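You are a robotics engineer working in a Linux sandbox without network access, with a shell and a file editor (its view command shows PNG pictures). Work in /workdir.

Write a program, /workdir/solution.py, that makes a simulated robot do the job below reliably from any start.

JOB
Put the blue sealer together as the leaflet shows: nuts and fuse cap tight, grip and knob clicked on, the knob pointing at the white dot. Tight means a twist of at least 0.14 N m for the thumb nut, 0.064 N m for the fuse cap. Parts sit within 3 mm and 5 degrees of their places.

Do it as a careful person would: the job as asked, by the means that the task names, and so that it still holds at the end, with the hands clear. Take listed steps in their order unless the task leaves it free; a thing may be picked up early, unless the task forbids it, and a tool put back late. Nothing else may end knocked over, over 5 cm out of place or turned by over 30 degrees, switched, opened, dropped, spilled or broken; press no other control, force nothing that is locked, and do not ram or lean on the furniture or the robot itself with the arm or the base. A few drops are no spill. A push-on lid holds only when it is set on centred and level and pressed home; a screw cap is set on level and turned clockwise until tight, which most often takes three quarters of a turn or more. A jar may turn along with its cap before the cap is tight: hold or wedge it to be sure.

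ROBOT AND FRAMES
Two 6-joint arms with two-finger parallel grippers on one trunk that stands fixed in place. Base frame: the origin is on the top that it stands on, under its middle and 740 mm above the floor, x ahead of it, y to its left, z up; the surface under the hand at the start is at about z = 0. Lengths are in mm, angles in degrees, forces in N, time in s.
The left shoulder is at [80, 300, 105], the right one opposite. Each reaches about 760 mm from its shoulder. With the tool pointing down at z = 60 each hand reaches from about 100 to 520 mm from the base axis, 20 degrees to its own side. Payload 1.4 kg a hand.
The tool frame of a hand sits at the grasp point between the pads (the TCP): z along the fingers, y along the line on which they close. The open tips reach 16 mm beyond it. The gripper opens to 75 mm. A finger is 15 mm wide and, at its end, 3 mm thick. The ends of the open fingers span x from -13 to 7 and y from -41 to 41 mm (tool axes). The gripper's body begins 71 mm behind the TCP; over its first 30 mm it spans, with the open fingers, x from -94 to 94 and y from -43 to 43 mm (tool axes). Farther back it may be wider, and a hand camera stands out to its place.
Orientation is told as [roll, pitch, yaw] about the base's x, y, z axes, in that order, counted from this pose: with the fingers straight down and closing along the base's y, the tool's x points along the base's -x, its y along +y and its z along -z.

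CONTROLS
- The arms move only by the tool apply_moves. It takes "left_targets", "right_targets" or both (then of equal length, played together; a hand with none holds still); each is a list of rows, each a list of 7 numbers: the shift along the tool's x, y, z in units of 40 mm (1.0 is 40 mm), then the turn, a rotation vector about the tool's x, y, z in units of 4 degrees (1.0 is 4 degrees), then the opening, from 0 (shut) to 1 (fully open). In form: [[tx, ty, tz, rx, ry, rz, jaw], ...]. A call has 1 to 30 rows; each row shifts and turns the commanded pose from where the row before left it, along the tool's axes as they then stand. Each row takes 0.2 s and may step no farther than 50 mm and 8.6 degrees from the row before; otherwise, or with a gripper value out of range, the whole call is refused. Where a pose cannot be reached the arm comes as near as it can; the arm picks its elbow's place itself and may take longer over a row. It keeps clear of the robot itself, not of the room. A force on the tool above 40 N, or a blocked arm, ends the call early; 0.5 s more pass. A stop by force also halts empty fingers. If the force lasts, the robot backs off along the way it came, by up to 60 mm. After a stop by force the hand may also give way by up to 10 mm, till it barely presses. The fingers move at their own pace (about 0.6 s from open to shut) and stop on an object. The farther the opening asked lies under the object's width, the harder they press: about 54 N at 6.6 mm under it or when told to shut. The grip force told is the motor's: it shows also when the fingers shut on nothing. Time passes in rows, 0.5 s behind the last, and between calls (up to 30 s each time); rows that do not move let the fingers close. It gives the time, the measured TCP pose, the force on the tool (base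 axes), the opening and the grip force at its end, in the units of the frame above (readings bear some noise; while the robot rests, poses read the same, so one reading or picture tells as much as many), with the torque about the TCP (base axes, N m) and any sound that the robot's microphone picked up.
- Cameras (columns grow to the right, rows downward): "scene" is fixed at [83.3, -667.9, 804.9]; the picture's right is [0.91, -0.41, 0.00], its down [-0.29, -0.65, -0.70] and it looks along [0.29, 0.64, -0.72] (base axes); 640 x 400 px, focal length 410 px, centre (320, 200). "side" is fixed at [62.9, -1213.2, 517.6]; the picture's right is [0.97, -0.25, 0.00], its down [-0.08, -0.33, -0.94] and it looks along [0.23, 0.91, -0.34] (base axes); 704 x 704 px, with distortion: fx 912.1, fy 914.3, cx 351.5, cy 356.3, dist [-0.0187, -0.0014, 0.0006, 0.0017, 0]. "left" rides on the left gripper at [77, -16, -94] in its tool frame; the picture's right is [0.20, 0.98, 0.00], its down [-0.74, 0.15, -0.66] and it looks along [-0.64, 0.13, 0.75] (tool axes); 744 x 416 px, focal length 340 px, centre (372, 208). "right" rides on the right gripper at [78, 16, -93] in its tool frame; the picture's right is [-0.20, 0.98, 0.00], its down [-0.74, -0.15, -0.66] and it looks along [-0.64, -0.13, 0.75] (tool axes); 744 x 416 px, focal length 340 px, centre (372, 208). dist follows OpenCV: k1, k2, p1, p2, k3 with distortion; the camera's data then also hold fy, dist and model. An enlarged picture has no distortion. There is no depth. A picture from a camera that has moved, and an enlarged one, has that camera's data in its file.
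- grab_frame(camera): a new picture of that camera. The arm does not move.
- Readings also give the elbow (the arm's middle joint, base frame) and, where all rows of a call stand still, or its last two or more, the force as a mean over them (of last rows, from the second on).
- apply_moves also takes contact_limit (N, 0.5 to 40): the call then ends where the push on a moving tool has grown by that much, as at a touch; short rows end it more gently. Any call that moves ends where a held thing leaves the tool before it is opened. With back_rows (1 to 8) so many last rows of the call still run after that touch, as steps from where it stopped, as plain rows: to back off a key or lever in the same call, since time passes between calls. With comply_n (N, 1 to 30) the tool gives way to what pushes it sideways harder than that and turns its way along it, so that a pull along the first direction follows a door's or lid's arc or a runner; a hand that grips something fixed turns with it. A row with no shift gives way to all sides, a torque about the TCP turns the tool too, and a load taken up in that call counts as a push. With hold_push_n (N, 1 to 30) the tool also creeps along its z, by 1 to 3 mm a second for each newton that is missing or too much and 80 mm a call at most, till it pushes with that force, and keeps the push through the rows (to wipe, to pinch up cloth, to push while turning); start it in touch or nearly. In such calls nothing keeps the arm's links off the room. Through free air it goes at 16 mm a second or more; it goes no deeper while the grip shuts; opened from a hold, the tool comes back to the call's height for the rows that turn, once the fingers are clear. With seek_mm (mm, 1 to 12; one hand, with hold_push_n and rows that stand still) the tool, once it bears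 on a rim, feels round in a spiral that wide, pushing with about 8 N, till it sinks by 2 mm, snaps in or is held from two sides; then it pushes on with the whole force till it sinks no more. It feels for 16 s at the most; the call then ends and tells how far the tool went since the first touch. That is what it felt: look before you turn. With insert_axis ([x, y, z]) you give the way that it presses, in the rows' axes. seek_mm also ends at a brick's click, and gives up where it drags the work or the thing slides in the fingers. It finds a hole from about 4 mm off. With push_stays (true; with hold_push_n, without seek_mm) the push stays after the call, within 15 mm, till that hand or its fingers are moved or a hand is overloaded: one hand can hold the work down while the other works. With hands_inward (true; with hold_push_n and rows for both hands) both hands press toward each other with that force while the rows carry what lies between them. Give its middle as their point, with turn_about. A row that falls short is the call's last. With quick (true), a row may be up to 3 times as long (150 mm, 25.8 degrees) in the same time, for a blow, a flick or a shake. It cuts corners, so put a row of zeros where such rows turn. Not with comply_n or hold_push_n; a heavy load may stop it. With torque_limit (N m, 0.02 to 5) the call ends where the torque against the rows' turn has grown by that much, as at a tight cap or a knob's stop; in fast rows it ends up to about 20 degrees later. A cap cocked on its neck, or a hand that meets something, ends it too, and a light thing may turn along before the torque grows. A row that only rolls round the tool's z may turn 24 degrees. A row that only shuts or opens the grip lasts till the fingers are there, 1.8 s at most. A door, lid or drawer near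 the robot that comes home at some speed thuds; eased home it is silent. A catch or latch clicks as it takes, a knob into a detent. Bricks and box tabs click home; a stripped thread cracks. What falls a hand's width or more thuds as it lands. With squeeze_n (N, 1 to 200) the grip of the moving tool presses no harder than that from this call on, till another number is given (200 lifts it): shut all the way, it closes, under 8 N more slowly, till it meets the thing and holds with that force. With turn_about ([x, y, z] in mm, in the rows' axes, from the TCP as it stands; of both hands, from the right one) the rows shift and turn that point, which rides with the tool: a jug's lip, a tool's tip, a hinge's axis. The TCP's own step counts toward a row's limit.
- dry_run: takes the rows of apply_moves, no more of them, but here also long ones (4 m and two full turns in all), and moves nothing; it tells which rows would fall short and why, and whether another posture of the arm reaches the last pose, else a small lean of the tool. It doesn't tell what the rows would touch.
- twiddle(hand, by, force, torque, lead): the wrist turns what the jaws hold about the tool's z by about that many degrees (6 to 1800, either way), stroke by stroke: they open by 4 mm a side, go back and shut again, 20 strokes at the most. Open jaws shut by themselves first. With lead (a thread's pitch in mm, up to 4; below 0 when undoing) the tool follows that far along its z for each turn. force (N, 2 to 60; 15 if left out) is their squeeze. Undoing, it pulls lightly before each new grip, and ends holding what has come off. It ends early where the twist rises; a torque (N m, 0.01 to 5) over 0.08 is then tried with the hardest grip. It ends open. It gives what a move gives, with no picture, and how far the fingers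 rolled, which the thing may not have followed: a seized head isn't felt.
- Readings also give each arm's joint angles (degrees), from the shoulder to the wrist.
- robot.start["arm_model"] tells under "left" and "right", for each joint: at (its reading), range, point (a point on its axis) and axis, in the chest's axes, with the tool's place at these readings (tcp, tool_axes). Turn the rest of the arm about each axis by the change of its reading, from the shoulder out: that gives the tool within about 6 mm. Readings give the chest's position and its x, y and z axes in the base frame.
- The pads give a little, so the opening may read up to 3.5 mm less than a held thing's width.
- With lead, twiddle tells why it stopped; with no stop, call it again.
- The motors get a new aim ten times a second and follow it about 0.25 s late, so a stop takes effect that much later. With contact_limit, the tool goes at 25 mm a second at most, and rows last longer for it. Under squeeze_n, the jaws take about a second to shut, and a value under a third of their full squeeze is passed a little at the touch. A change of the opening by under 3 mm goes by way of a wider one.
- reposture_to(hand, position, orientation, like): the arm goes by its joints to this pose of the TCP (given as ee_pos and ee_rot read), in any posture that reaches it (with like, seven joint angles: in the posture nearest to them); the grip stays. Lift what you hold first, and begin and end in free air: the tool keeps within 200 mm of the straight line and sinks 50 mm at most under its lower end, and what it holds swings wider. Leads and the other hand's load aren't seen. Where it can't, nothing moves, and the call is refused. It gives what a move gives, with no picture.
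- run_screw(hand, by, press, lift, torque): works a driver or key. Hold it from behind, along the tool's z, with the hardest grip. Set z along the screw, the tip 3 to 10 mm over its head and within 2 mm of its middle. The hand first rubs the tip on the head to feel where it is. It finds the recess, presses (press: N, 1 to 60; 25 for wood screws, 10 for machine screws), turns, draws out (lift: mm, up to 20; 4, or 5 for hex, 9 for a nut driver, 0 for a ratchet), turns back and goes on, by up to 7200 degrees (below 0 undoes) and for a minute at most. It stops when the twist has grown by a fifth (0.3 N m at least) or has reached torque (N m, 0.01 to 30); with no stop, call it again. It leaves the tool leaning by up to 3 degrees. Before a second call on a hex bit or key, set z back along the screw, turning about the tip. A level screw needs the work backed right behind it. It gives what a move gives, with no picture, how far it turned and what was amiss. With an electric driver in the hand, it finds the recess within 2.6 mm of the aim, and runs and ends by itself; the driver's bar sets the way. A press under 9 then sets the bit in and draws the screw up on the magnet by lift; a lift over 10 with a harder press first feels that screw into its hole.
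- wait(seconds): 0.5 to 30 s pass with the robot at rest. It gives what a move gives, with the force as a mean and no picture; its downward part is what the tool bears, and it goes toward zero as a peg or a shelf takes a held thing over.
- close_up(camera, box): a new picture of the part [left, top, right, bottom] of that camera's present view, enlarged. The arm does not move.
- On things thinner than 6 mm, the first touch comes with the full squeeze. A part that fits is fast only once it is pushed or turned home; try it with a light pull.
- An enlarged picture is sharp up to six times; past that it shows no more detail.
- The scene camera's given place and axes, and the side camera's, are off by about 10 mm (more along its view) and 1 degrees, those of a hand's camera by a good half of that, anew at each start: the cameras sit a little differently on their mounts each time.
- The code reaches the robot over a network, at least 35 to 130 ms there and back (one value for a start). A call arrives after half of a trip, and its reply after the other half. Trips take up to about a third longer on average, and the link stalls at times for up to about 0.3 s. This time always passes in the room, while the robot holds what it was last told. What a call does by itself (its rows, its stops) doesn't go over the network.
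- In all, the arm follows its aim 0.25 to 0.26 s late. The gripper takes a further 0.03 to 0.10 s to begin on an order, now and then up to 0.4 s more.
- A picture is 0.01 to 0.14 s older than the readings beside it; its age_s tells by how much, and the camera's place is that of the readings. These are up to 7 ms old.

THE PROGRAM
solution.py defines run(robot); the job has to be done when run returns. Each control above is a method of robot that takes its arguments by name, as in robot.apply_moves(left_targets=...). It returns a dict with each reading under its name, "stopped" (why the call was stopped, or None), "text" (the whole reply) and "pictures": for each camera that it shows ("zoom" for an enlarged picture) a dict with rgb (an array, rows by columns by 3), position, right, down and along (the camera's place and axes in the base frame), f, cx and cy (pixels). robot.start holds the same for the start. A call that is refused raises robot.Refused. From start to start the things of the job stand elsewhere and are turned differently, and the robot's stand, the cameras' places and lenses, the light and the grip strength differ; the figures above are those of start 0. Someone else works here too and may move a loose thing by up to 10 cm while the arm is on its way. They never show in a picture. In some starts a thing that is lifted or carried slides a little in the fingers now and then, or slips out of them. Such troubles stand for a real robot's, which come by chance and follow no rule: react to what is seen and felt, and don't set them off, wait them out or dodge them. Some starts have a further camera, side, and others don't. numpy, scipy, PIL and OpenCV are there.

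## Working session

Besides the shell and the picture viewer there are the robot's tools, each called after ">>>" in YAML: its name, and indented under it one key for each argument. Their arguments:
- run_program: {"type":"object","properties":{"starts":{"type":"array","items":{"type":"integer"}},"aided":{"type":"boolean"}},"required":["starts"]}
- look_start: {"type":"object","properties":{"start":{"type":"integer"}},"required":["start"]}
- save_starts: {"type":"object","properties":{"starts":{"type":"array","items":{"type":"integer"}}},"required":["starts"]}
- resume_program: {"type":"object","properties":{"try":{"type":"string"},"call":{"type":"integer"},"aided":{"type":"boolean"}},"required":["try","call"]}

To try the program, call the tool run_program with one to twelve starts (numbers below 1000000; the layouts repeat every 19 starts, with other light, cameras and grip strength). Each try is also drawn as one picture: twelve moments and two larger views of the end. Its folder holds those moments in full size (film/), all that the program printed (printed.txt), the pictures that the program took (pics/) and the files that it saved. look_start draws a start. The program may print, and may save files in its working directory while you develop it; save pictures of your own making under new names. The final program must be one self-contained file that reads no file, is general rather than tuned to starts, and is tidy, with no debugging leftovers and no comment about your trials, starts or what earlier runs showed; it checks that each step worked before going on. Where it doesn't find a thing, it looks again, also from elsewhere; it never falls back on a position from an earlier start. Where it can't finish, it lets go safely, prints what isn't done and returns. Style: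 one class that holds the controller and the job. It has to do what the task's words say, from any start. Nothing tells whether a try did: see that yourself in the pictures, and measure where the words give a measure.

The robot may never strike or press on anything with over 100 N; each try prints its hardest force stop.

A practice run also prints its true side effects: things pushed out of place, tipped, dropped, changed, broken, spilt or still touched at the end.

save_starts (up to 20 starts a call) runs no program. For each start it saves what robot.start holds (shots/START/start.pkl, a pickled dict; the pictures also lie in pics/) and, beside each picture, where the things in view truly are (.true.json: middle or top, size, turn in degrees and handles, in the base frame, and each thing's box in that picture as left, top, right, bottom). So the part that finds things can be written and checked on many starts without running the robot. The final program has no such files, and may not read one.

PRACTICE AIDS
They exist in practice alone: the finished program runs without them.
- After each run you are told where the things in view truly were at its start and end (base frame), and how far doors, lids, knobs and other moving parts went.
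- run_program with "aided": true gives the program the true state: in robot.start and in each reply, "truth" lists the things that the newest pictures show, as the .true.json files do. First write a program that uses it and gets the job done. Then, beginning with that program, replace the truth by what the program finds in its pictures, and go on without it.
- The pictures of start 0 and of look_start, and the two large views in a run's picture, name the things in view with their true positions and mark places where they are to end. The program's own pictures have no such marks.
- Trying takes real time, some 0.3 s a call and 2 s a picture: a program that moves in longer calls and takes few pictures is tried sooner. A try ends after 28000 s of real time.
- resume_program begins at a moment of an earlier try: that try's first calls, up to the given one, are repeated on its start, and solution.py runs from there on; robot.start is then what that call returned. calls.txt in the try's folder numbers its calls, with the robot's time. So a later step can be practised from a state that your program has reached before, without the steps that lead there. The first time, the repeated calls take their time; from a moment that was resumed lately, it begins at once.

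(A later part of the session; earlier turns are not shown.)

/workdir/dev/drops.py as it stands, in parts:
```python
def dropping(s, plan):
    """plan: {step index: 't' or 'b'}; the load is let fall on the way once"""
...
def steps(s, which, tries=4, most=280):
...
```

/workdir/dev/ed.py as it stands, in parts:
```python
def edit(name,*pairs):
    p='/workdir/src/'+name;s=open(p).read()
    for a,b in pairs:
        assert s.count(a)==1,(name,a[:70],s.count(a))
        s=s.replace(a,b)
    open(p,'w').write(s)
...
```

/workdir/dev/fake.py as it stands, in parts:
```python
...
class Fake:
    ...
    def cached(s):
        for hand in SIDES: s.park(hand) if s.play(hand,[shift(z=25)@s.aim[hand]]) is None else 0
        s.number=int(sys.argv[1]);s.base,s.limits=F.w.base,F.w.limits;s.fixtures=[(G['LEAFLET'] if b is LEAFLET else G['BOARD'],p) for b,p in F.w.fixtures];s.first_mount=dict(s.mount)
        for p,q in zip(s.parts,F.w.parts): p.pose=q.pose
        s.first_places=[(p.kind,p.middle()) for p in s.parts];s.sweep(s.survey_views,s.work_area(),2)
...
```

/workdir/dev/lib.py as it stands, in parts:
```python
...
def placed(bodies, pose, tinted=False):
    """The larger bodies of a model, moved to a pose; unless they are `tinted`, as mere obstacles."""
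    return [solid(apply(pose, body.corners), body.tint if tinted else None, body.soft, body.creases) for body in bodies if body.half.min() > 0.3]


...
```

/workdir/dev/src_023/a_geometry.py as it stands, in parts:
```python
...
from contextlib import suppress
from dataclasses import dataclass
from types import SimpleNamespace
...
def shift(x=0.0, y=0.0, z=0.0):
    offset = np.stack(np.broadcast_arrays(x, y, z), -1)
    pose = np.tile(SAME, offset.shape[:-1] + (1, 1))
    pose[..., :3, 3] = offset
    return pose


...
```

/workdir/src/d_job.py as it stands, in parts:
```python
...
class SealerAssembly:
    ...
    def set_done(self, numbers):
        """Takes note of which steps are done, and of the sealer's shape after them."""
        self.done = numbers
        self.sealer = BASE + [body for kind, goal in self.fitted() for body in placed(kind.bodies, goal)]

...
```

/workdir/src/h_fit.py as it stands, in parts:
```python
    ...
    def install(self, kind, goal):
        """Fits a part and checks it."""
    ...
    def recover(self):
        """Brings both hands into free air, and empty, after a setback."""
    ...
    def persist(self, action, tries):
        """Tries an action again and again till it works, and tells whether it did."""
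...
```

```bash
cd /workdir; cat src/e_find.py src/f_plan.py
```

```text
    # -------- finding things

    def screened(self, views, without=(), model=None):
        """The views, with all known things but some counted as blocking the sight."""
        things = [(bodies[bodies is BOARD:2], pose, 2.0) for bodies, pose in self.things(without) if bodies[0] is not (model or [None])[0]]
        return [altered(view, blockers=view.blockers + things) for view in views]

    def find_leaflet(self, views):
        found = []
        for y in (-100, 0, 100):
            foot = shift(self.base[0, 3] + 110, self.base[1, 3] + y)
            x, y, yaw = grid(spaced(96, 12), spaced(60, 12), spaced(9, 3)).T
            steps = step_between(foot @ LEANING, shift(x, y) @ foot @ turn(Z, yaw) @ LEANING)
            found.append(search(views, LEAFLET[:1], foot @ LEANING, steps, 6))
        pose, score = fit(views, LEAFLET[:1], max(found, key=lambda result: result[1])[0], (9, 9, 3, 0.2, 0.2, 3), 14)
        return pose if score > 0.45 else None

    def find_wall(self, views):
        """How far to the left the table ends at the wall, or None."""
        first = self.base[1, 3] + 200
        flats = flattened(views, ((60, 660), (first, first + 400)), 0, 2)
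        lines = -sum(edge_field(logs, TINTS["any"], 1) * share for logs, share in flats).real.mean(1)
        return first + 2 * np.argmax(lines > 0.9 * lines.max()) if lines.max() > 0.25 else None

    def spot(self, views, bodies, rest, period, area):
        """The poses and scores of what looks like a model that rests on the table, the best first."""
        radius = length(corners_of(bodies)[:, :2]).max()
        guesses = [guess for guess, _ in scan(views, bodies, rest, area, period, 6 if radius > 90 else 30)]
        if period == 360 and radius > 90:
            guesses += [guess @ turn(Z, 180) for guess in guesses]
        yaws = spaced(300 / radius * (radius > 30), 150 / radius)
        x, y, yaw = grid(spaced(7.5, 1.5), spaced(7.5, 1.5), yaws).T
        steps = step_between(rest, shift(x, y) @ turn(Z, yaw) @ rest)

        def mean(sightings):
            scores = sorted(score for score, _, _ in sightings)[-2:]
            return np.mean(scores) * (0.8 + 0.1 * len(scores)) if scores else 0

        def sighting(view, guess):
            guess = pointed(view, guess) if bodies is KNOB.bodies and guess[Z, Z] > 0.9 else guess
            pose = fit([view], bodies, guess, (3, 3, 0.3, 0.3, 0.3, 4), 3, axes=SAME)[0]
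            return likeness(view, bodies, pose), pose, view

        found = [[(*search([view], bodies, guess, steps, 1.1)[::-1], view) for view in best_views(views, bodies, guess, 3)] for guess in guesses]
        found = [[sighting(view, guess) for _, guess, view in sightings] for sightings in sorted(found, key=mean)[-12:] if sightings]
        return [(max(sightings, key=lambda seen: seen[0])[1], mean(sightings)) for sightings in sorted(found, key=mean)[::-1]]

    @property
    def board(self):
        return next((pose for bodies, pose in self.fixtures if bodies is BOARD), None)

    def work_area(self):
        return np.array([(15, self.limits[1, 0] - 20), (self.base[1, 3] - 480, self.limits[1, 1])])

    def doubts(self, kind, pose):
        """How often a close look has shown no such part at this place."""
        return sum(other is kind and length(apply(pose, kind.middle)[0] - place) < 15 for other, place in self.mistakes)

    def familiar(self, kind, pose):
        """How much a place looked like a part even before anything was moved, though none was found there."""
        if any(other is kind and length(apply(pose, kind.middle)[0] - place) < 25 + kind.high[X] for other, place in self.first_places):
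            return 0
        views = best_views(self.survey_views, kind.bodies, pose, 2)
        return max([0.25] + [self.refind(view, Part(kind, pose), [7])[1] for view in views]) - 0.25

    def vacant(self, kind, pose):
        """Whether a part could lie there: no known thing is in the way and no like part is fitted there."""
        fitted = [apply(self.base @ goal, kind.middle)[0] for other, goal in self.fitted() if other is kind]
        room = self.gaps(apply(pose, kind.balls[[0, -1] if kind is ELEMENT else slice(None), :3]), 0, floor=False).min()
        return room > (-2 if self.first_places else 2) and all(length(apply(pose, kind.middle)[0] - place) > 22 for place in fitted)

    def find_parts(self, views, kinds, area, least, moved=False):
        """Looks through pictures for the parts whose places are not known, and which may be known to have `moved`."""
        for kind in kinds:
            missing = [part for part in self.parts if part.kind is kind and part.pose is None and part.in_hand is None]
            if not missing:
                continue
            seen, fallen = self.screened(views), any(part.fallen for part in missing)
            levels = [(0, area)]
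            if self.board is not None and (fallen or kind in (PIN, ELEMENT, FUSE)):
                levels.append((14 if kind is ELEMENT else 8, np.transpose(extent(BOARD, self.board))[:2]))
            if fallen:
                levels += [(level, np.transpose(extent(BASE, self.base))[:2] + [-margin, margin])
                           for level, margin in [(BASE_HEIGHT, 15), (BASE_HEIGHT + 14, 15)] + [(BASE_HEIGHT / 2, 70)] * kind.long]
            found = [result for rest in kind.rests[:None if fallen else 1] for level, where in levels
                     for result in self.spot(seen, kind.bodies, shift(z=level) @ rest, kind.period if abs(rest[Z, Z]) > 0.9 else 360, where)]
            found = [(pose, score - 0.15 * min(self.doubts(kind, pose), 2) - np.interp(self.base[Y, 3] - pose[Y, 3], [415, 455], [0, 0.2]))
                     for pose, score in found if self.vacant(kind, pose)]
            found = [(pose, score - (self.familiar(kind, pose) if moved else 0)) for pose, score in found if score > least]
            for pose, score in sorted(found, key=lambda result: -result[1]):
                self.note(kind.name, place_of(pose), score, pose[Z, :3])
                if missing and score > least and self.vacant(kind, pose):
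                    missing.pop().pose = pose

    def look_round(self, hand, cells, unseen):
        """Takes a picture of those cells of the table that have been seen least."""
        self.park(OTHER[hand])
        self.go(hand, self.vantage(hand, cells, (260, 400), unseen + 1e-6)[0])
        return self.look(hand)

    def coverage(self, views, cells):
        """For each cell of the table, how much is left to be seen of it (1: all)."""
        unseen = 1.0 * (self.gaps(cells + 25 * UP, 0, self.parts, floor=False) > 0)
        for view in self.screened(views, self.parts):
            sight = place_of(view.camera) - cells
            seen = np.min([in_sight(view, cells + corner) for corner in grid([-15, 15], [-15, 15], [12])], 0)
            unseen *= 1 - 0.8 * seen * ((unit(sight)[:, 2] - 0.4) / 0.4).clip(0, 1) * (400 / length(sight)).clip(0, 1) ** 2
        return unseen

    def sweep(self, views, area, count):
        """Adds pictures of a part of the table, about `count` with each hand."""
        cells = grid(*(np.arange(low + 20, high - 10, 25) for low, high in area), [0])
        cells[(self.gaps(cells + 25 * UP, 0, self.parts, floor=False) < 0) & (length(cells - place_of(self.base)) < 185), Z] = BASE_HEIGHT
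        for hand in sorted(SIDES, key=lambda hand: abs(self.joints(hand) - PARKED).max() < 8):
            mine = cells[:, 1] * SIDES[hand] > -60
            for _ in range(round(2 * count * mine.mean())):
                views.append(self.look_round(hand, cells[mine], self.coverage(views, cells[mine]) ** 2))

    def survey(self):
        """Finds the leaflet, the wall, the board and the parts."""
        views, self.fixtures = self.survey_views, []
        self.limits[:, 1] = -600, max(self.limits[1, 1], self.base[1, 3] + 300)
        for _ in range(4):
            leaflet, wall = self.find_leaflet(self.screened(views)), self.find_wall(self.screened(views))
            if leaflet is not None and wall is not None:
                break
            self.sweep(views, self.work_area() + [(0, 0), (300, 150)], 1)
        else:
            raise Setback("the leaflet or the wall was not found")
        self.fixtures.append((LEAFLET, leaflet))
        self.limits[1, :2] = leaflet[0, 3] + 200, wall
        self.sweep(views, self.work_area(), 4)
        for least in (0.6, 0.5, 0.4):
            boards = [] if self.board is not None else self.spot(self.screened(views), BOARD, SAME, 360, self.work_area())
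            if boards and boards[0][1] > 0.45:
                self.fixtures.append((BOARD, boards[0][0]))
            self.find_parts(views, (LEVER, BAR, ELEMENT, GRIP, NUT, COVER, STRIP, KNOB, CAP, PIN), self.work_area(), least)
            self.recalibrate(views)
            if self.board is not None:
                next(part for part in self.parts if part.kind is FUSE).pose = self.board @ shift(-60, -30, 8)
            if all(part.pose is not None for part in self.parts):
                break
            self.sweep(views, self.work_area(), 2)
        self.limits[0, Z] = 0
        self.first_places = [(part.kind, part.middle()) for part in self.parts if part.pose is not None]

    def refind(self, view, part, reaches):
        """The pose of a part that lies near where it was, and how well the picture shows it. While that is poor,
        the search goes on with the next of its `reaches`."""
        kind, best = part.kind, (part.pose, -np.inf)
        view, = self.screened([view], [part])
        pixel = fineness(view, part.pose)
        for reach in reaches:
            pose = part.pose
            for size in (reach / 6, reach / 18):
                shifts, turns = grid(spaced(6.1 * size, size), spaced(6.1 * size, size), [0]), np.outer(spaced(4.1 * size * kind.long, size), UP)
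                pose = jostled([view], kind, pose, 0.6 * size * pixel, shifts, turns)[0]
            pose = pointed(view, pose) if kind is KNOB and pose[Z, Z] > 0.9 else pose
            pose = fit([view], kind.bodies, pose, (3, 3, 0.3, 0.4, 0.4, 4), max(4, 1.2 * pixel), axes=SAME)[0]
            score = likeness(view, kind.bodies, pose)
            best = (pose, score) if score > best[1] + 0.15 else best
            if best[1] > 0.65:
                break
        return best

    def examine(self, part, hand):
        """Has a close look at a part from above, to make sure of it and of how it lies."""
        kind = part.kind
        points = apply(part.pose, grid(*np.linspace(kind.low - 6, kind.high + 6, 3).T))
        framed = points + (25 if part.fallen else 12) * unit(points - points.mean(0))
        self.park(OTHER[hand])
        self.jaw[hand] = FULL_OPENING
        self.go(hand, self.vantage(hand, points, (190, 270))[0])
        views = [self.look(hand, framed)]
        if part.fallen:
            self.go(hand, self.vantage(hand, points, (190, 300), crossing=[unit(place_of(views[0].camera) - part.middle())])[0])
            views.append(self.look(hand, framed))
            self.note("guess", kind.name, part.pose, [v.n for v in views], self.base)
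            found = [identify(self.screened(views, [part]), kind, part.pose)]
        else:
            found = [self.refind(views[0], part, [12, 24])]
            if kind is LEVER:
                part.pose = part.pose @ turn(Z, 180)
                found.append(self.refind(views[0], part, [12, 24]))
        part.pose, score = max(found, key=lambda result: result[1])
        self.note("examined", kind.name, [result[1] for result in found], [v.n for v in views], part.pose, part.middle(), part.pose[Z, :3])
        least = np.interp(self.doubts(kind, part.pose), [0, 3], [0.42, 0.36] if part.fallen else [0.35, 0.2])
        if score > least or kind is FUSE and not part.fallen and self.setbacks < 2:
            part.false_finds = 0
            return True
        self.mistakes.append((kind, part.middle()))
        part.false_finds += 1
        part.lose(fallen=part.false_finds > 1)
        return False

    def locate(self, kind):
        """The loose parts of a kind. One that is missing is looked for where it was lost and, if need be, everywhere."""
        parts, views = [part for part in self.parts if part.kind is kind], []
        stages = ((130, 0.5), (160, 0.4), (250, 0.4), (900, 0.45), (900, 0.4), (900, 0.3))
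        for reach, least in stages[max(part.false_finds for part in parts) % 4:]:
            lost = [part for part in parts if part.pose is None and part.lost_at is not None]
            if any(part.pose is not None for part in parts) and (reach > 250 or not lost):
                break
            area = self.work_area()
            if lost:
                area = (lost[0].lost_at[:2, None] + [-reach, reach]).clip(area[:, :1], area[:, 1:])
            self.jaw = dict.fromkeys(SIDES, FULL_OPENING)
            self.sweep(views, area, 1 + reach // 250)
            self.find_parts(views, [kind], area, least, any(reach <= 250 or part.grasp is not None for part in lost))
            for part in lost:
                part.fallen |= part.pose is None
        if all(part.pose is None for part in parts):
            raise Setback(f"the {kind.name} was not found")
        return [part for part in parts if part.pose is not None]

    # -------- planning

    def toil(self, hand, tools, lift):
        """How hard it is for a hand to be at each of some poses and to lift from there."""
        steep = -tools[..., 2, 2] > 0.57
        toil, tools = np.full(steep.shape, np.inf), tools[steep]
        joints = joints_for(self.roots[hand], tools)
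        leeway = np.min([self.leeway(hand, joints), self.leeway(hand, joints_for(self.roots[hand], shift(*lift) @ tools))]
                        + [abs(joints - posture).max(1) - 8 for posture in self.refused[hand]], 0)
        tilt = np.degrees(np.arccos(-tools[:, 2, 2].clip(-1, 1)))
        toil[steep] = np.where(leeway > 4, (tilt / 25) ** 2 + (1 - leeway / 20).clip(0) ** 2 + (joints[:, 5] / 150) ** 2, np.inf)
        return toil

    def rate(self, hand, tools, extra, openings, lifts, part):
        """The costs of some poses of the tool, if the hand keeps clear of all but a part after each of the lifts.
        Only the most promising are worked out. After setbacks chance has a say, so that other ways are tried."""
        toil = self.toil(hand, tools, lifts[-1]) + extra + self.random.random(tools.shape[:-2]) * min(self.setbacks / 2, 2)
        costs, ranked = np.full(toil.shape, np.inf), np.argsort(toil, axis=None)[:np.isfinite(toil).sum()]
        for first in range(0, len(ranked), 400):
            some = np.unravel_index(ranked[first:first + 400], toil.shape)
            clear = np.min([self.clearance(hand, joints_for(self.roots[hand], shift(*lift) @ tools[some]),
                                           np.broadcast_to(openings, toil.shape)[some], (), [part], PARKED) for lift in lifts], 0)
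            costs[some] = toil[some] + np.where(clear > 0.3, 2 / clear.clip(1), np.inf)
            if np.isfinite(costs).sum() > 100:
                break
        return costs

    def options(self, hand, part, pose, lifts, room, extra=0.0):
        """For each grasp, the cost at the best of a part's like poses, with `room` beside the part, and that pose."""
        kind = part.kind
        poses = pose @ kind.turns
        costs = self.rate(hand, poses[:, None] @ kind.grasps, kind.awkward / 2 + extra, kind.widths + 2 * room, lifts, part)
        return costs.min(0), poses[costs.argmin(0)]

    def taking(self, hand, part, pose):
        return self.options(hand, part, pose, np.outer([0, 20], UP), 4)

    def fitting(self, hand, part, goal):
        """The options at a part's goal. The hand's camera has to see the base there, so it should not face away from it."""
        kind, tools = part.kind, (goal @ part.kind.turns)[:, None] @ part.kind.grasps
        blind = ((tools[..., :3, X] * (BASE_TOP.mean(0) - place_of(tools))).sum(-1) / 90).clip(0)
        lifts = np.outer([kind.drop, kind.entry + 8], self.base[:3, :3] @ kind.way)
        return self.options(hand, part, self.base @ goal, lifts, 2, np.where(kind.rough, np.inf, blind))

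    def resting_places(self, part, rest):
        """Poses on the table where a part may be set down, well clear of all else."""
        kind, middle = part.kind, 0.6 * self.base[1, 3]
        x, y, yaw = self.random.uniform((130, middle - 300, 0), (480, middle + 300, 360), (700, 3)).T
        poses = shift(x, y) @ turn(Z, yaw) @ rest
        gaps = self.gaps(apply(poses, kind.balls[:, :3]), kind.balls[:, 3], [part], floor=False).min(1)
        return poses[(gaps > 22) & (y > self.base[1, 3] - 330)][:200]

    def meeting(self, hand, part, grasp, other):
        """A low posture in which a hand holds a part by one grasp so that the other hand can take it by another."""
        kind, poses = part.kind, shift(*self.random.uniform((170, -220, 70), (450, 220, 240), (12000, 3)).T)
        poses[:, :3, :3] = Rotation.from_quat(self.random.normal(size=(len(poses), 4))).as_matrix()
        postures = {who: np.array([joints_for(self.roots[who], poses @ tool @ shift(z=-back)) for back in (0, 55)])
                    for who, tool in ((hand, grasp), (OTHER[hand], other))}
        leeway = np.min([self.leeway(who, joints).min(0) for who, joints in postures.items()], 0)
        over_base = self.gaps(place_of(poses) * [1, 1, 0], 0, self.parts, floor=False) < 60
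        load = np.c_[apply(inverse(grasp), kind.balls[:, :3]), kind.balls[:, 3]]
        for i in np.argsort(np.where(leeway > 10, poses[:, Z, 3] - 3 * leeway.clip(0, 25) + 50 * over_base, np.inf))[:min(60, (leeway > 10).sum())]:
            arms = [arm_balls(who, self.roots[who], joints[:1, i], kind.width + 10) for who, joints in postures.items()]
            if apart(*arms[0], arms[1][0][0], arms[1][1])[0] > -1 and all(
                    self.clearance(who, joints[:, i], FULL_OPENING, load if who == hand else (), [part], PARKED).min() > 18
                    for who, joints in postures.items()):
                return postures[hand][0, i]
        return None

    def handover(self, hand, part, costs, onward):
        """The best way for a hand to take a part and pass it to the other, given what each grasp costs either."""
        kind, pairs = part.kind, []
        turned, second = grid(range(len(kind.turns)), np.flatnonzero(np.isfinite(onward))).astype(int).T
        others = kind.turns[turned] @ kind.grasps[second]
        middles, radii = hand_balls(OTHER[hand], kind.widths[second] + 12)
        for first in np.argsort(costs)[:min(16, np.isfinite(costs).sum())]:
            mine, sizes = hand_balls(hand, kind.widths[first] + 8)
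            room = apart(apply(others, middles), radii, apply(kind.squared[first], mine), sizes)
            total = costs[first] + onward[second] + np.where(room > 0.5, 8 / room.clip(1), np.inf)
            pairs += [(total[i], first, i) for i in np.argsort(total)[:3] if np.isfinite(total[i])]
        for cost, first, i in sorted(pairs)[:12]:
            posture = self.meeting(hand, part, kind.squared[first], others[i])
            if posture is not None:
                return SimpleNamespace(cost=cost, grasp=first, posture=posture, turned=kind.turns[turned[i]], second=second[i])
        return None

    def plan(self, parts, goal):
        """Which of some like parts to take next, with which hand and grasp, and where to put it: at its goal or,
        where a new grasp does better, on the table or into the other hand. None if there is no way."""
        kind, plans = parts[0].kind, []
        fits = {hand: self.fitting(hand, parts[0], goal) for hand in SIDES}
        takes = {(part, hand): self.taking(hand, part, part.pose) for part in parts for hand in SIDES}
        toppled = [part for part in parts if part.pose[Z, Z] < 0.7 and kind is not PIN]
        unsure = toppled if kind is KNOB else []

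        def consider(puts, extra, final):
            for (part, hand), (costs, poses) in takes.items():
                total = costs + puts[hand][0] + (np.inf if final and part in unsure else extra)
                best = total.argmin()
                plans.append(SimpleNamespace(cost=total[best], part=part, hand=hand, grasp=best, start=poses[best],
                                             end=puts[hand][1][best], final=final, passing=None))

        def roughly(hand, costs):
            best = np.argsort(costs)[:40]
            tools = (places[:, None] @ kind.turns[::2 - kind.long])[:, :, None] @ kind.grasps[best]
            return (self.toil(hand, tools, 20 * UP) + costs[best]).min((1, 2))

        consider(fits, 0, True)
        if min(plan.cost for plan in plans) > 4 and kind is not FUSE:
            places = self.resting_places(parts[0], kind.rests[0])
            there = np.min([roughly(hand, costs) for (_, hand), (costs, _) in takes.items()], 0)
            onward = np.min([roughly(hand, fits[hand][0]) for hand in SIDES], 0)
            for place in places[np.argsort(there + onward.clip(0, 20))[:5]]:
                puts = {hand: self.taking(hand, parts[0], place) for hand in SIDES}
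                consider(puts, 1.5 + min(20, *((puts[hand][0] + fits[hand][0]).min() for hand in SIDES)), False)
        for (part, hand), (costs, poses) in takes.items():
            if min(plan.cost for plan in plans) > costs.min() + 9 and (part in toppled or kind is FUSE):
                onward, ends = fits[OTHER[hand]]
                spare = np.where(kind.rough | (kind is FUSE), np.inf, 6 + kind.awkward + 3 * (1 + kind.grasps[:, Z, Z]))
                passing = self.handover(hand, part, costs, spare if part in unsure else np.minimum(onward, spare))
                if passing is not None:
                    plans.append(SimpleNamespace(
                        cost=passing.cost + 6, part=part, hand=hand, grasp=passing.grasp, start=poses[passing.grasp],
                        end=ends[passing.second], final=np.isfinite(onward[passing.second]) and part not in unsure, passing=passing))
        return min((plan for plan in plans if np.isfinite(plan.cost)), key=lambda plan: plan.cost, default=None)
```

```bash
cd /workdir/dev; cat x9.py; echo ------; cat drops.py; echo -----; cat x10.py; echo -----; cat x11.py; echo -----; cat harness.py; echo ----; cat mk.sh build.py; echo; sed -n 266,284p ../src/d_job.py
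```

```text
import os
def experiment(s):
    cached(s)
    for i in eval(os.environ.get('STEPS','range(15)')):
        kind,goal=STEPS[i];t=time.time()
        ok=s.persist(lambda: s.install(kind,goal),goal,3)
        print(kind.name,ok,round(s.reply['time']),round(time.time()-t),flush=True)
    s.clear_away(goal)
------
def dropping(s, plan):
    """plan: {step index: 't' or 'b'}; the load is let fall on the way once"""
    insert = s.insert; rng = np.random.default_rng(s.number + 100)
    def f(hand, goal):
        where = plan.pop(s.step, None)
        if where:
            part = s.load[hand]; there = s.tool_for(hand, goal, 0)
            for _ in range(300):
                if where == 'b': t = shift(*rng.normal(size=2) * 14, part.kind.entry + rng.uniform(8, 30)) @ there
                else:
                    t = s.tool(hand).copy(); t[:3, 3] += np.r_[(place_of(there) - place_of(t))[:2] * rng.uniform(0, .7) + rng.normal(size=2) * 25, rng.uniform(15, 60)]
                    if s.gaps(place_of(t)[None] * [1, 1, 0], 0, s.parts, False)[0] < 10: continue
                t = t @ nudge([0, 0, 0, *rng.normal(size=3) * (5 if where == 'b' else 16)]); j = joints_for(s.roots[hand], t)
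                if s.leeway(hand, j) > 6 and s.clearance(hand, j, s.opening(hand) + 10, s.load_balls(hand))[0] > 5: break
            s.go(hand, j); w = s.opening(hand); s.grip(hand, w + 12); s.note('dropped', part.kind.name, where, place_of(s.tool(hand))); s.grip(hand, 0)
        return insert(hand, goal)
    s.insert = f
class Enough(Exception): pass
def steps(s, which, tries=4, most=280):
    look = s.look
    def f(*a, **k):
        if s.reply['time'] > s.until: raise Enough
        return look(*a, **k)
    s.look = f
    for s.step in which:
        kind, goal = STEPS[s.step]; t = time.process_time(); s.until = s.reply['time'] + most
        try: ok = s.persist(lambda: s.install(kind, goal), goal, tries)
        except Enough: ok = None
        except Exception: traceback.print_exc(); ok = None
        print('==', kind.name, ok, round(s.reply['time']), round(time.process_time() - t), flush=True)
        s.until = 1e9; s.note('done', kind.name, ok)
        if not ok: s.setbacks = 0; s.persist(lambda: s.recover(goal), goal, 1)
-----
DROPS = {8: {0: 't', 1: 't', 2: 'b', 4: 'b'}, 12: {2: 't', 3: 't', 4: 't', 5: 't', 6: 'b'}, 13: {9: 't', 10: 't', 11: 't', 12: 't'},
         15: {9: 'b', 10: 'b', 11: 'b', 12: 'b'}, 17: {0: 'b', 1: 'b', 2: 't', 13: 't'}, 10: {2: 't', 10: 't', 11: 't', 13: 'b', 14: 't'}}
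def experiment(s):
    cached(s)
    if s.number in DROPS:
        plan = dict(DROPS[s.number]); dropping(s, plan); screw = s.screw
        s.screw = lambda part, goal: (_ for _ in ()).throw(StopIteration)
        install = s.install
        def f(kind, goal):
            try: install(kind, goal)
            except StopIteration:
                part = min((p for p in s.parts if p.kind is kind and p.pose is not None), key=lambda p: length(p.middle() - place_of(s.base @ goal)))
                s.parts.remove(part); s.sealer = s.sealer + placed(kind.bodies, shift(z=kind.drop) @ goal)
        s.install = f
        which = set(plan) | ({4, 12} if 13 in plan or 12 in plan else set())
        steps(s, sorted(which), 3, 230)
    else:
        steps(s, [4, 9, 10, 11, 12, 13, 14] if s.number >= 0 else [4, 5, 6, 7, 12, 13, 14], 3)
-----
def experiment(s):
    install = s.install
    def f(kind, goal):
        t = s.reply['time']
        install(kind, goal); s.note('done', kind.name, True); s.times.append(f"{kind.name.split()[-1]}{s.reply['time'] - t:.0f}")
    s.install, s.times = f, []
    look = s.look
    def g(*a, **k):
        if s.reply['time'] > 2600: raise Enough
        return look(*a, **k)
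    s.look = g
    try: s.assemble()
    except Enough: print('ENOUGH')
    print(*s.times)
-----
import pickle, time, traceback
np.set_printoptions(precision=1, suppress=True, linewidth=170)
class Tap:
    def __init__(s, robot): s.robot = robot; s.start = robot.start; s.Refused = robot.Refused; s.n = 0; s.log = []; s.spent = {}
    def __getattr__(s, name):
        def f(**k):
            t = time.time(); r = getattr(s.robot, name)(**k); s.n += 1
            s.spent[name] = s.spent.get(name, 0) + time.time() - t
            s.log.append((name, k, {a: b for a, b in r.items() if a not in ('pictures',)}))
            return r
        return f
def packed(v):
    w = SimpleNamespace(**vars(v))
    if w.rgb.ndim == 3: w.rgb = cv2.imencode('.jpg', v.rgb, [cv2.IMWRITE_JPEG_QUALITY, 96, cv2.IMWRITE_JPEG_SAMPLING_FACTOR, cv2.IMWRITE_JPEG_SAMPLING_FACTOR_444])[1]
    return w
class Dev(SealerAssembly):
    views = []; notes = []
    def look(s, *a, **k):
        v = super().look(*a, **k); s.views.append(v); v.n = s.robot.n
        if len(s.views) > 9 and not any(s.views[-9] is w for w in s.survey_views): s.views[-9] = packed(s.views[-9])
        return v
    def note(s, *w): s.notes.append((s.robot.n, s.reply['time'], *w))
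    def dump(s):
        out = [packed(v) for v in s.views]
        pickle.dump(dict(notes=s.notes, fixtures=s.fixtures, limits=s.limits, parts=[(p.kind.name, p.pose) for p in s.parts], views=out, log=s.robot.log, offsets=s.offsets, roots=s.roots, mount=s.mount, base=s.base, start={k: v for k, v in s.robot.start.items()}), open('dev.pkl', 'wb'))
SHARED = {k.name: k for k, _ in STEPS} | dict(BOARD=BOARD, LEAFLET=LEAFLET)
class Pk(pickle.Pickler):
    def persistent_id(s, o): return next((n for n, k in SHARED.items() if k is o), None)
class Un(pickle.Unpickler):
    def persistent_load(s, n): return SHARED[n]
def checkpoint(s, **more):
    d = {k: v for k, v in vars(s).items() if k not in ('robot', 'survey_views', 'parts', 'load')}
    d['parts'] = [vars(p) for p in s.parts]; d['load'] = {h: None if p is None else s.parts.index(p) for h, p in s.load.items()}
    d['reply'] = {k: v for k, v in s.reply.items() if k != 'pictures'}
    Pk(open(f'state{s.robot.n}.pkl', 'wb')).dump((d, {**s.robot.start, 'pictures': {h: s.robot.start['pictures'][h] for h in SIDES}}, more, s.robot.n)); s.note('checkpoint', s.robot.n)
def restore(robot):
    import glob
    for f in sorted(glob.glob('/workdir/runs/*/state*.pkl'))[::-1]:
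        d, start, more, n = Un(open(f, 'rb')).load()
        if all(abs(np.subtract(d['reply'][h + '_ee_pos'], robot.start[h + '_ee_pos'])).max() < 6 for h in SIDES) and abs(d['reply']['time'] - robot.start['time']) < 20: break
    else: raise SystemError('no state')
    tap = Tap(robot); tap.start = start; tap.n = n; s = Dev(tap); vars(s).update(d); s.parts = [Part(**p) for p in d['parts']]
    s.load = {h: None if i is None else s.parts[i] for h, i in d['load'].items()}; s.more = more; s.reply = robot.start; return s
def run(robot):
    s = restore(robot) if robot.start['time'] > 1 else Dev(Tap(robot)); t = time.time()
    try: experiment(s)
    except Exception: traceback.print_exc()
    print('sim', round(s.reply['time']), 'cpu', round(time.process_time()), 'real', round(time.time() - t), {k: round(v) for k, v in s.robot.spent.items()}, 'calls', s.robot.n)
    s.dump()
def cached(s):
    import glob
    for f in sorted(glob.glob('/workdir/dev/cache/*.pkl')):
        D = pickle.load(open(f, 'rb'))
        if D['key'] == list(s.robot.start['left_ee_pos']) + list(s.robot.start['right_ee_pos']): break
    else:
        s.number = -1; s.calibrate(); s.survey(); return
    s.number = int(f.split('/')[-1][:-4])
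    for hand in SIDES: s.play(hand, [shift(z=25) @ s.aim[hand]]); s.park(hand)
    s.offsets, s.mount, s.roots, s.base, s.limits = D['offsets'], D['mount'], D['roots'], D['base'], D['limits']; s.limits[0, 2] = 0
    s.fixtures = [({2: LEAFLET, 6: BOARD}[n], p) for n, p in D['fixtures']]; s.first_mount = dict(s.mount)
    for p, (n, pose) in zip(s.parts, D['parts']): p.pose = pose
----
cd /workdir/dev; cat harness.py "$@" > /tmp/x.py; python build.py /tmp/x.py; python -m py_compile /workdir/solution.py
import glob,sys
src=''.join(open(f).read() for f in sorted(glob.glob('/workdir/src/[a-y]_*.py')))
open('/workdir/dev/lib.py','w').write(src)
if len(sys.argv)>1:
    open('/workdir/solution.py','w').write(src if sys.argv[1]=='final' else src+'\n\n'+open(sys.argv[1]).read())

        for posture in postures:
            moved = abs(posture - trailing) > 0.08
            heading, trailing = np.where(moved, np.sign(posture - trailing), heading), np.where(moved, posture, trailing)
            aims.append(posture + self.sag[hand] + FRICTION * heading - self.offsets[hand])
        return self.play(hand, tool_at(ROOTS[hand], np.clip(aims, LOWEST, HIGHEST)), **options)

    def steer(self, hand, postures, **options):
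        stopped = self.lead(hand, postures, **options)
        if stopped:
            raise Setback(f"the {hand} arm was stopped: {stopped}")

    def glide(self, hand, *tools, pace=4.0):
        """Moves the tool on straight lines through poses, by `pace` mm or degrees a row."""
        path = [self.tool(hand)]
        for tool in tools:
            step = step_between(path[-1], tool)
            count = int(max(length(step[:3]), length(step[3:])) / pace) + 1
            path += list(path[-1] @ nudge(np.outer(np.arange(1, count + 1) / count, step)))
        self.steer(hand, [self.posture(hand, tool) for tool in path[1:]])
```

```bash
cd /workdir/dev; export OMP_NUM_THREADS=1
sed -i 's/^from dataclasses import dataclass$/from dataclasses import dataclass\nfrom functools import partial/' ../src/a_geometry.py
cat > x9.py <<'E'
import os
def experiment(s):
    cached(s)
    if 'DROPS' in os.environ: dropping(s, eval(os.environ['DROPS']))
    steps(s, eval(os.environ.get('STEPS','range(15)')), 3, 1e8)
    s.persist(s.clear_away, 2)
E
python - <<'E'
from ed import *
edit('drops.py',("try: ok = s.persist(lambda: s.install(kind, goal), goal, tries)","try: ok = s.persist(lambda: (s.install(kind, goal), s.set_done(s.done + [s.step])), tries)"),
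 ("s.persist(lambda: s.recover(goal), goal, 1)","s.persist(s.recover, 1)"))
edit('x10.py',("s.parts.remove(part); s.sealer = s.sealer + placed(kind.bodies, shift(z=kind.drop) @ goal)","s.parts.remove(part)"))
edit('x11.py',("> 2600","> 3600"))
E
cat ed.py; cat fake.py
```

```text
def edit(name,*pairs):
    p='/workdir/src/'+name;s=open(p).read()
    for a,b in pairs:
        assert s.count(a)==1,(name,a[:70],s.count(a))
        s=s.replace(a,b)
    open(p,'w').write(s)
def between(name,a,b):
    s=open('/workdir/src/'+name).read();i=s.index(a);return s[i:s.index(b,i+1)] if b else s[i:]
"""kinematic stand-in for smoke tests: python fake.py START  (runs /workdir/solution.py)"""
import sys,pickle,runpy,os,numpy as np,cv2
from scipy.spatial import ConvexHull
sys.path.insert(0,'/workdir/dev')
from lib import *
from p1 import ideal
from u import start,read_joints
COL={'tan':(190,150,100),'grey':(150,150,150),'blue':(30,80,160),'unblue':(90,90,90),'brass':(170,120,30),'red':(170,50,30),'black':(18,18,18),'white':(235,235,230),'any':(190,190,195),None:(30,30,30)}
def faces(b):
    if not hasattr(b,'F'):
        c=b.middle+(b.corners-b.middle)*(b.half/np.maximum(b.half-b.soft,1e-3));H=ConvexHull(c);b.F=(c,H.equations)
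    return b.F
DROPS=os.environ.get('DROPS','').split(',')
class Fake:
    class Refused(Exception): pass
    def __init__(s,i):
        s.w=ideal(i);s.start=dict(start(i));s.q={h:read_joints(s.start,h) for h in SIDES};s.aim={h:read_tool(s.start,h) for h in SIDES}
        s.jaw=dict.fromkeys(SIDES,75.);s.held=dict.fromkeys(SIDES);s.t=0;s.rng=np.random.default_rng(i);s.mount=dict(s.w.mount)
    def tool(s,h): return tool_at(ROOTS[h],s.q[h])
    def reply(s,**k):
        r=dict(time=s.t,stopped=None,text='',pictures={})
        for h in SIDES:
            T=s.tool(h);r[h+'_ee_pos']=place_of(T).tolist();r[h+'_ee_rot']=Rotation.from_matrix((T@DOWN)[:3,:3]).as_euler('xyz',degrees=True).tolist()
            r[h+'_joint angles']=[0]*7;r[h+'_grip_width']=s.jaw[h];r[h+'_grasp_force']=0;r[h+'_wrist_force']=[0,0,0];r[h+'_torque']=[0,0,0]
        return {**r,**k}
    def settle(s,p,tumble=False):
        for k,g in STEPS:
            if k is p.kind and not tumble:
                G=s.w.base@g@k.turns;d=step_between(G,p.pose);j=np.argmin(length(d[:,3:]))
                if length(np.cross(place_of(inverse(s.w.base)@p.pose)-place_of(g),k.way))<4 and length(d[j,:3])<30:
                    p.pose=G[j]
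                    if k is FUSE and 0 or k.twist and not getattr(p,'screwed',0): p.pose=s.w.base@shift(z=k.drop)@inverse(s.w.base)@p.pose
                    return
        R=p.kind.rests;r=R[s.rng.integers(len(R))] if tumble else max(R,key=lambda r:r[2,:3]@p.pose[2,:3])
        M=p.pose@inverse(r);p.pose=shift(*p.pose[:2,3])@turn(Z,yaw_of(M))@r
        if tumble: p.pose=shift(*s.rng.normal(size=2)*20)@p.pose;print('FAKE drop',p.kind.name,r[2,:3].round(1),place_of(p.pose).round())
    def apply_moves(s,left_targets=None,right_targets=None,**k):
        for h,rows in (('left',left_targets),('right',right_targets)):
            for r in rows or []:
                st=np.array(r[:6])*[40,40,40,4,4,4]
                if len(rows)>30 or length(st[:3])>50*(1+2*('quick' in k)) or length(st[3:])>8.6*(1+2*('quick' in k)) or not 0<=r[6]<=1: raise s.Refused('row')
                s.aim[h]=s.aim[h]@nudge(st);low=apply(s.aim[h],grid((-4.7,3.8),(-s.jaw[h]/2-1,s.jaw[h]/2+1),[TIP]))[:,2].min()
                c=joints_for(ROOTS[h],shift(z=max(0,-low))@s.aim[h]);s.t+=.2
                if np.isfinite(c).all(): s.q[h]=np.clip(s.q[h],c-FRICTION,c+FRICTION) if low>0 else c
                T=s.tool(h);j=r[6]*75
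                if s.held[h]: s.held[h][0].pose=T@s.held[h][1]
                if s.held[h] and j>s.held[h][2]:
                    if not (s.held[OTHER[h]] and s.held[OTHER[h]][0] is s.held[h][0]): s.settle(s.held[h][0])
                    s.held[h]=None
                if s.held[h] and T[2,3]>70 and s.held[h][0].kind.name in DROPS and s.w.gaps(place_of(T)[None]*[1,1,0],0,s.w.parts,False)[0]>50:
                    DROPS.remove(s.held[h][0].kind.name);s.settle(s.held[h][0],True);s.held[h]=None
                if not s.held[h]:
                    s.jaw[h]=j
                    for p in s.w.parts:
                        L=inverse(p.pose)@T;l=apply(L,[[0,0,14]])[0];G=p.kind.turns[:,None]@p.kind.squared
                        if not ((l>p.kind.low-4).all() and (l<p.kind.high+4).all()) or j>5: continue
                        d=np.linalg.norm((G-L)[...,:3,:]*[20,20,20,1],axis=(2,3));a,b=np.unravel_index(d.argmin(),d.shape);w=p.kind.widths[b]
                        if w<=s.prev(h):
                            I=between_pads(inverse(T)@p.pose,G[a,b]);s.held[h]=(p,I,w);s.jaw[h]=w-1;p.pose=T@I
                setattr(s,'p'+h,s.jaw[h])
        s.t+=.5;r=s.reply();h='left' if left_targets else 'right'
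        if 'torque_limit' in k:
            s.nt=getattr(s,'nt',0)+1
            if s.held[h]: s.held[h][0].screwed=1
            if s.nt%2==0: r['stopped']='the torque grew';s.aim[h]=s.tool(h)
        if s.held[h]:
            p=s.held[h][0];r[h+'_torque']=[0,0,.4]
            if any(kk is p.kind and length(place_of(s.w.base@g)-place_of(p.pose))<2 for kk,g in STEPS): r['heard']='snap'
        return r
    def prev(s,h): return getattr(s,'p'+h,75)
    def reposture_to(s,hand,position,orientation,like):
        s.aim[hand]=read_tool({hand+'_ee_pos':position,hand+'_ee_rot':orientation},hand);return s.reply()
    def wait(s,seconds): return s.reply()
    def grab_frame(s,camera): return s.reply(pictures={camera:s.render(camera,(0,0,744,416))})
    def close_up(s,camera,box): return s.reply(pictures={'zoom':s.render(camera,box)})
    def render(s,h,box):
        p=s.start['pictures'][h];z=744/(box[2]-box[0]);f=p['f']*z;cx,cy=(p['cx']-box[0])*z,(p['cy']-box[1])*z
        cam=s.tool(h)@s.mount[h];im=np.full((416,744,3),110,np.float32);zb=np.full((416,744),1e9,np.float32)
        things=[(BASE,s.w.base),(hand_bodies(s.jaw[h]),s.tool(h))]+[(b[:1] if b is LEAFLET else b,q) for b,q in s.w.fixtures]+[(q.kind.bodies,q.pose) for q in s.w.parts]+[(WALL,shift(0,s.w.limits[1,1]))]
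        for bodies,pose in things:
            L=inverse(cam)@pose;B=inverse(L)
            for b in bodies:
                c,eq=faces(b);P=apply(L,c)
                if P[:,2].max()<5: continue
                uv=P[:,:2]/P[:,2:].clip(1)*f+[cx-.5,cy-.5];lo=np.floor(uv.min(0)).clip(0,[744,416]).astype(int);hi=np.ceil(uv.max(0)+1).clip(0,[744,416]).astype(int)
                if (hi<=lo).any(): continue
                v,u=np.mgrid[lo[1]:hi[1],lo[0]:hi[0]];R=np.float32(np.stack([(u-cx+.5)/f,(v-cy+.5)/f,u*0+1],-1)@B[:3,:3].T);E=np.unique(eq.round(5),axis=0)
                ent=np.zeros(u.shape,np.float32);lea=ent+1e8;sh=ent+1
                for e in E:
                    sl=R@np.float32(e[:3]);cut=np.float32(-(e[:3]@B[:3,3]+e[3]))/np.where(abs(sl)<1e-9,np.float32(1e-9),sl);m=(sl<0)&(cut>ent)
                    ent=np.where(m,cut,ent);sh=np.where(m,np.float32(.7+.3*(pose[:3,:3]@e[:3])@[.3,.2,.93]),sh);lea=np.where(sl>0,np.minimum(lea,cut),lea)
                Z_=zb[lo[1]:hi[1],lo[0]:hi[0]];m=(ent<lea)&(ent<Z_+.1)&(ent>0);Z_[m]=ent[m]
                col=COL[b.tint if b.half.min()>.1 or b.tint!='any' else bodies[0].tint] if not(b.tint=='any' and b.half.min()<.1 and b.half.max()<5) else (40,40,40)
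                im[lo[1]:hi[1],lo[0]:hi[0]][m]=sh[m][:,None]*col
        return dict(rgb=cv2.GaussianBlur(im,(0,0),.7).astype(np.uint8),f=f,cx=cx,cy=cy,position=cam[:3,3],right=cam[:3,0],down=cam[:3,1],along=cam[:3,2])
WALL=[box((0,900),(0,5),(0,300),'black')]
if __name__=='__main__':
    F=Fake(int(sys.argv[1]));os.makedirs('/tmp/fake'+sys.argv[1],exist_ok=True);os.chdir('/tmp/fake'+sys.argv[1]);M=runpy.run_path('/workdir/solution.py');G=M['run'].__globals__
    def cached(s):
        for hand in SIDES: s.park(hand) if s.play(hand,[shift(z=25)@s.aim[hand]]) is None else 0
        s.number=int(sys.argv[1]);s.base,s.limits=F.w.base,F.w.limits;s.fixtures=[(G['LEAFLET'] if b is LEAFLET else G['BOARD'],p) for b,p in F.w.fixtures];s.first_mount=dict(s.mount)
        for p,q in zip(s.parts,F.w.parts): p.pose=q.pose
        s.first_places=[(p.kind,p.middle()) for p in s.parts];s.sweep(s.survey_views,s.work_area(),2)
    if len(sys.argv)<3: G['cached']=cached
    M['run'](F)Traceback (most recent call last):
  File "<stdin>", line 2, in <module>
  File "/workdir/dev/ed.py", line 2, in edit
    p='/workdir/src/'+name;s=open(p).read()
                             ~~~~^^^
FileNotFoundError: [Errno 2] No such file or directory: '/workdir/src/drops.py'
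```

```bash
cd /workdir/dev; export OMP_NUM_THREADS=1
python - <<'E'
from ed import *
edit('../dev/drops.py',("try: ok = s.persist(lambda: s.install(kind, goal), goal, tries)","try: ok = s.persist(lambda: (s.install(kind, goal), s.set_done(s.done + [s.step])), tries)"),
 ("s.persist(lambda: s.recover(goal), goal, 1)","s.persist(s.recover, 1)"))
edit('../dev/x10.py',("s.parts.remove(part); s.sealer = s.sealer + placed(kind.bodies, shift(z=kind.drop) @ goal)","s.parts.remove(part)"))
edit('../dev/x11.py',("> 2600","> 3600"))
E
sed -i "s/if 'DROPS' in os.environ: dropping(s, eval(os.environ\['DROPS'\]))/pass/" x9.py
sh mk.sh drops.py x9.py; (time python fake.py 4 > /tmp/f4.txt 2>&1) 2>/tmp/t4 & (DROPS='thumb nut,hinge pin,fuse cap' python fake.py 7 > /tmp/f7.txt 2>&1); wait; tail -30 /tmp/f4.txt; tail -40 /tmp/f7.txt; cat /tmp/t4
```

```text
== insulating bar True 56 8
== heating element True 87 7
== thumb nut True 138 13
== thumb nut True 197 13
Setback: the strip cover does not sit in the fingers as it should
== strip cover True 275 34
== clamp strip True 309 10
== clamp strip True 347 11
== thumb nut True 403 9
== thumb nut True 460 15
== fuse True 485 9
== timer knob True 521 8
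== fuse cap True 586 14
== pressure arm True 617 24
== hinge pin True 708 20
Setback: the palm grip does not sit right
Setback: the palm grip does not sit right
Setback: the palm grip does not sit right
== palm grip False 870 36
sim 876 cpu 235 real 238 {'apply_moves': 9, 'reposture_to': 0, 'grab_frame': 33, 'close_up': 35} calls 995
== insulating bar True 52 9
== heating element True 82 8
FAKE drop thumb nut [-1.  0.  0.] [ 330. -240.   11.]
Setback: the thumb nut slipped out of the right hand
== thumb nut True 203 58
== thumb nut True 262 10
Setback: there is no free way
== strip cover True 329 32
== clamp strip True 362 12
== clamp strip True 395 13
== thumb nut True 480 22
== thumb nut True 547 16
== fuse True 571 8
== timer knob True 606 9
FAKE drop fuse cap [ 0.  0. -1.] [ 396. -305.   22.]
Setback: the fuse cap slipped out of the right hand
== fuse cap True 791 78
== pressure arm True 850 23
FAKE drop hinge pin [-0.1  0.   1. ] [246. 191.   9.]
Setback: the hinge pin slipped out of the right hand
== hinge pin True 1039 64
== palm grip True 1108 13
sim 1110 cpu 380 real 382 {'apply_moves': 12, 'reposture_to': 0, 'grab_frame': 34, 'close_up': 33} calls 1097

real	4m7.050s
user	3m37.399s
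sys	0m19.149s
```

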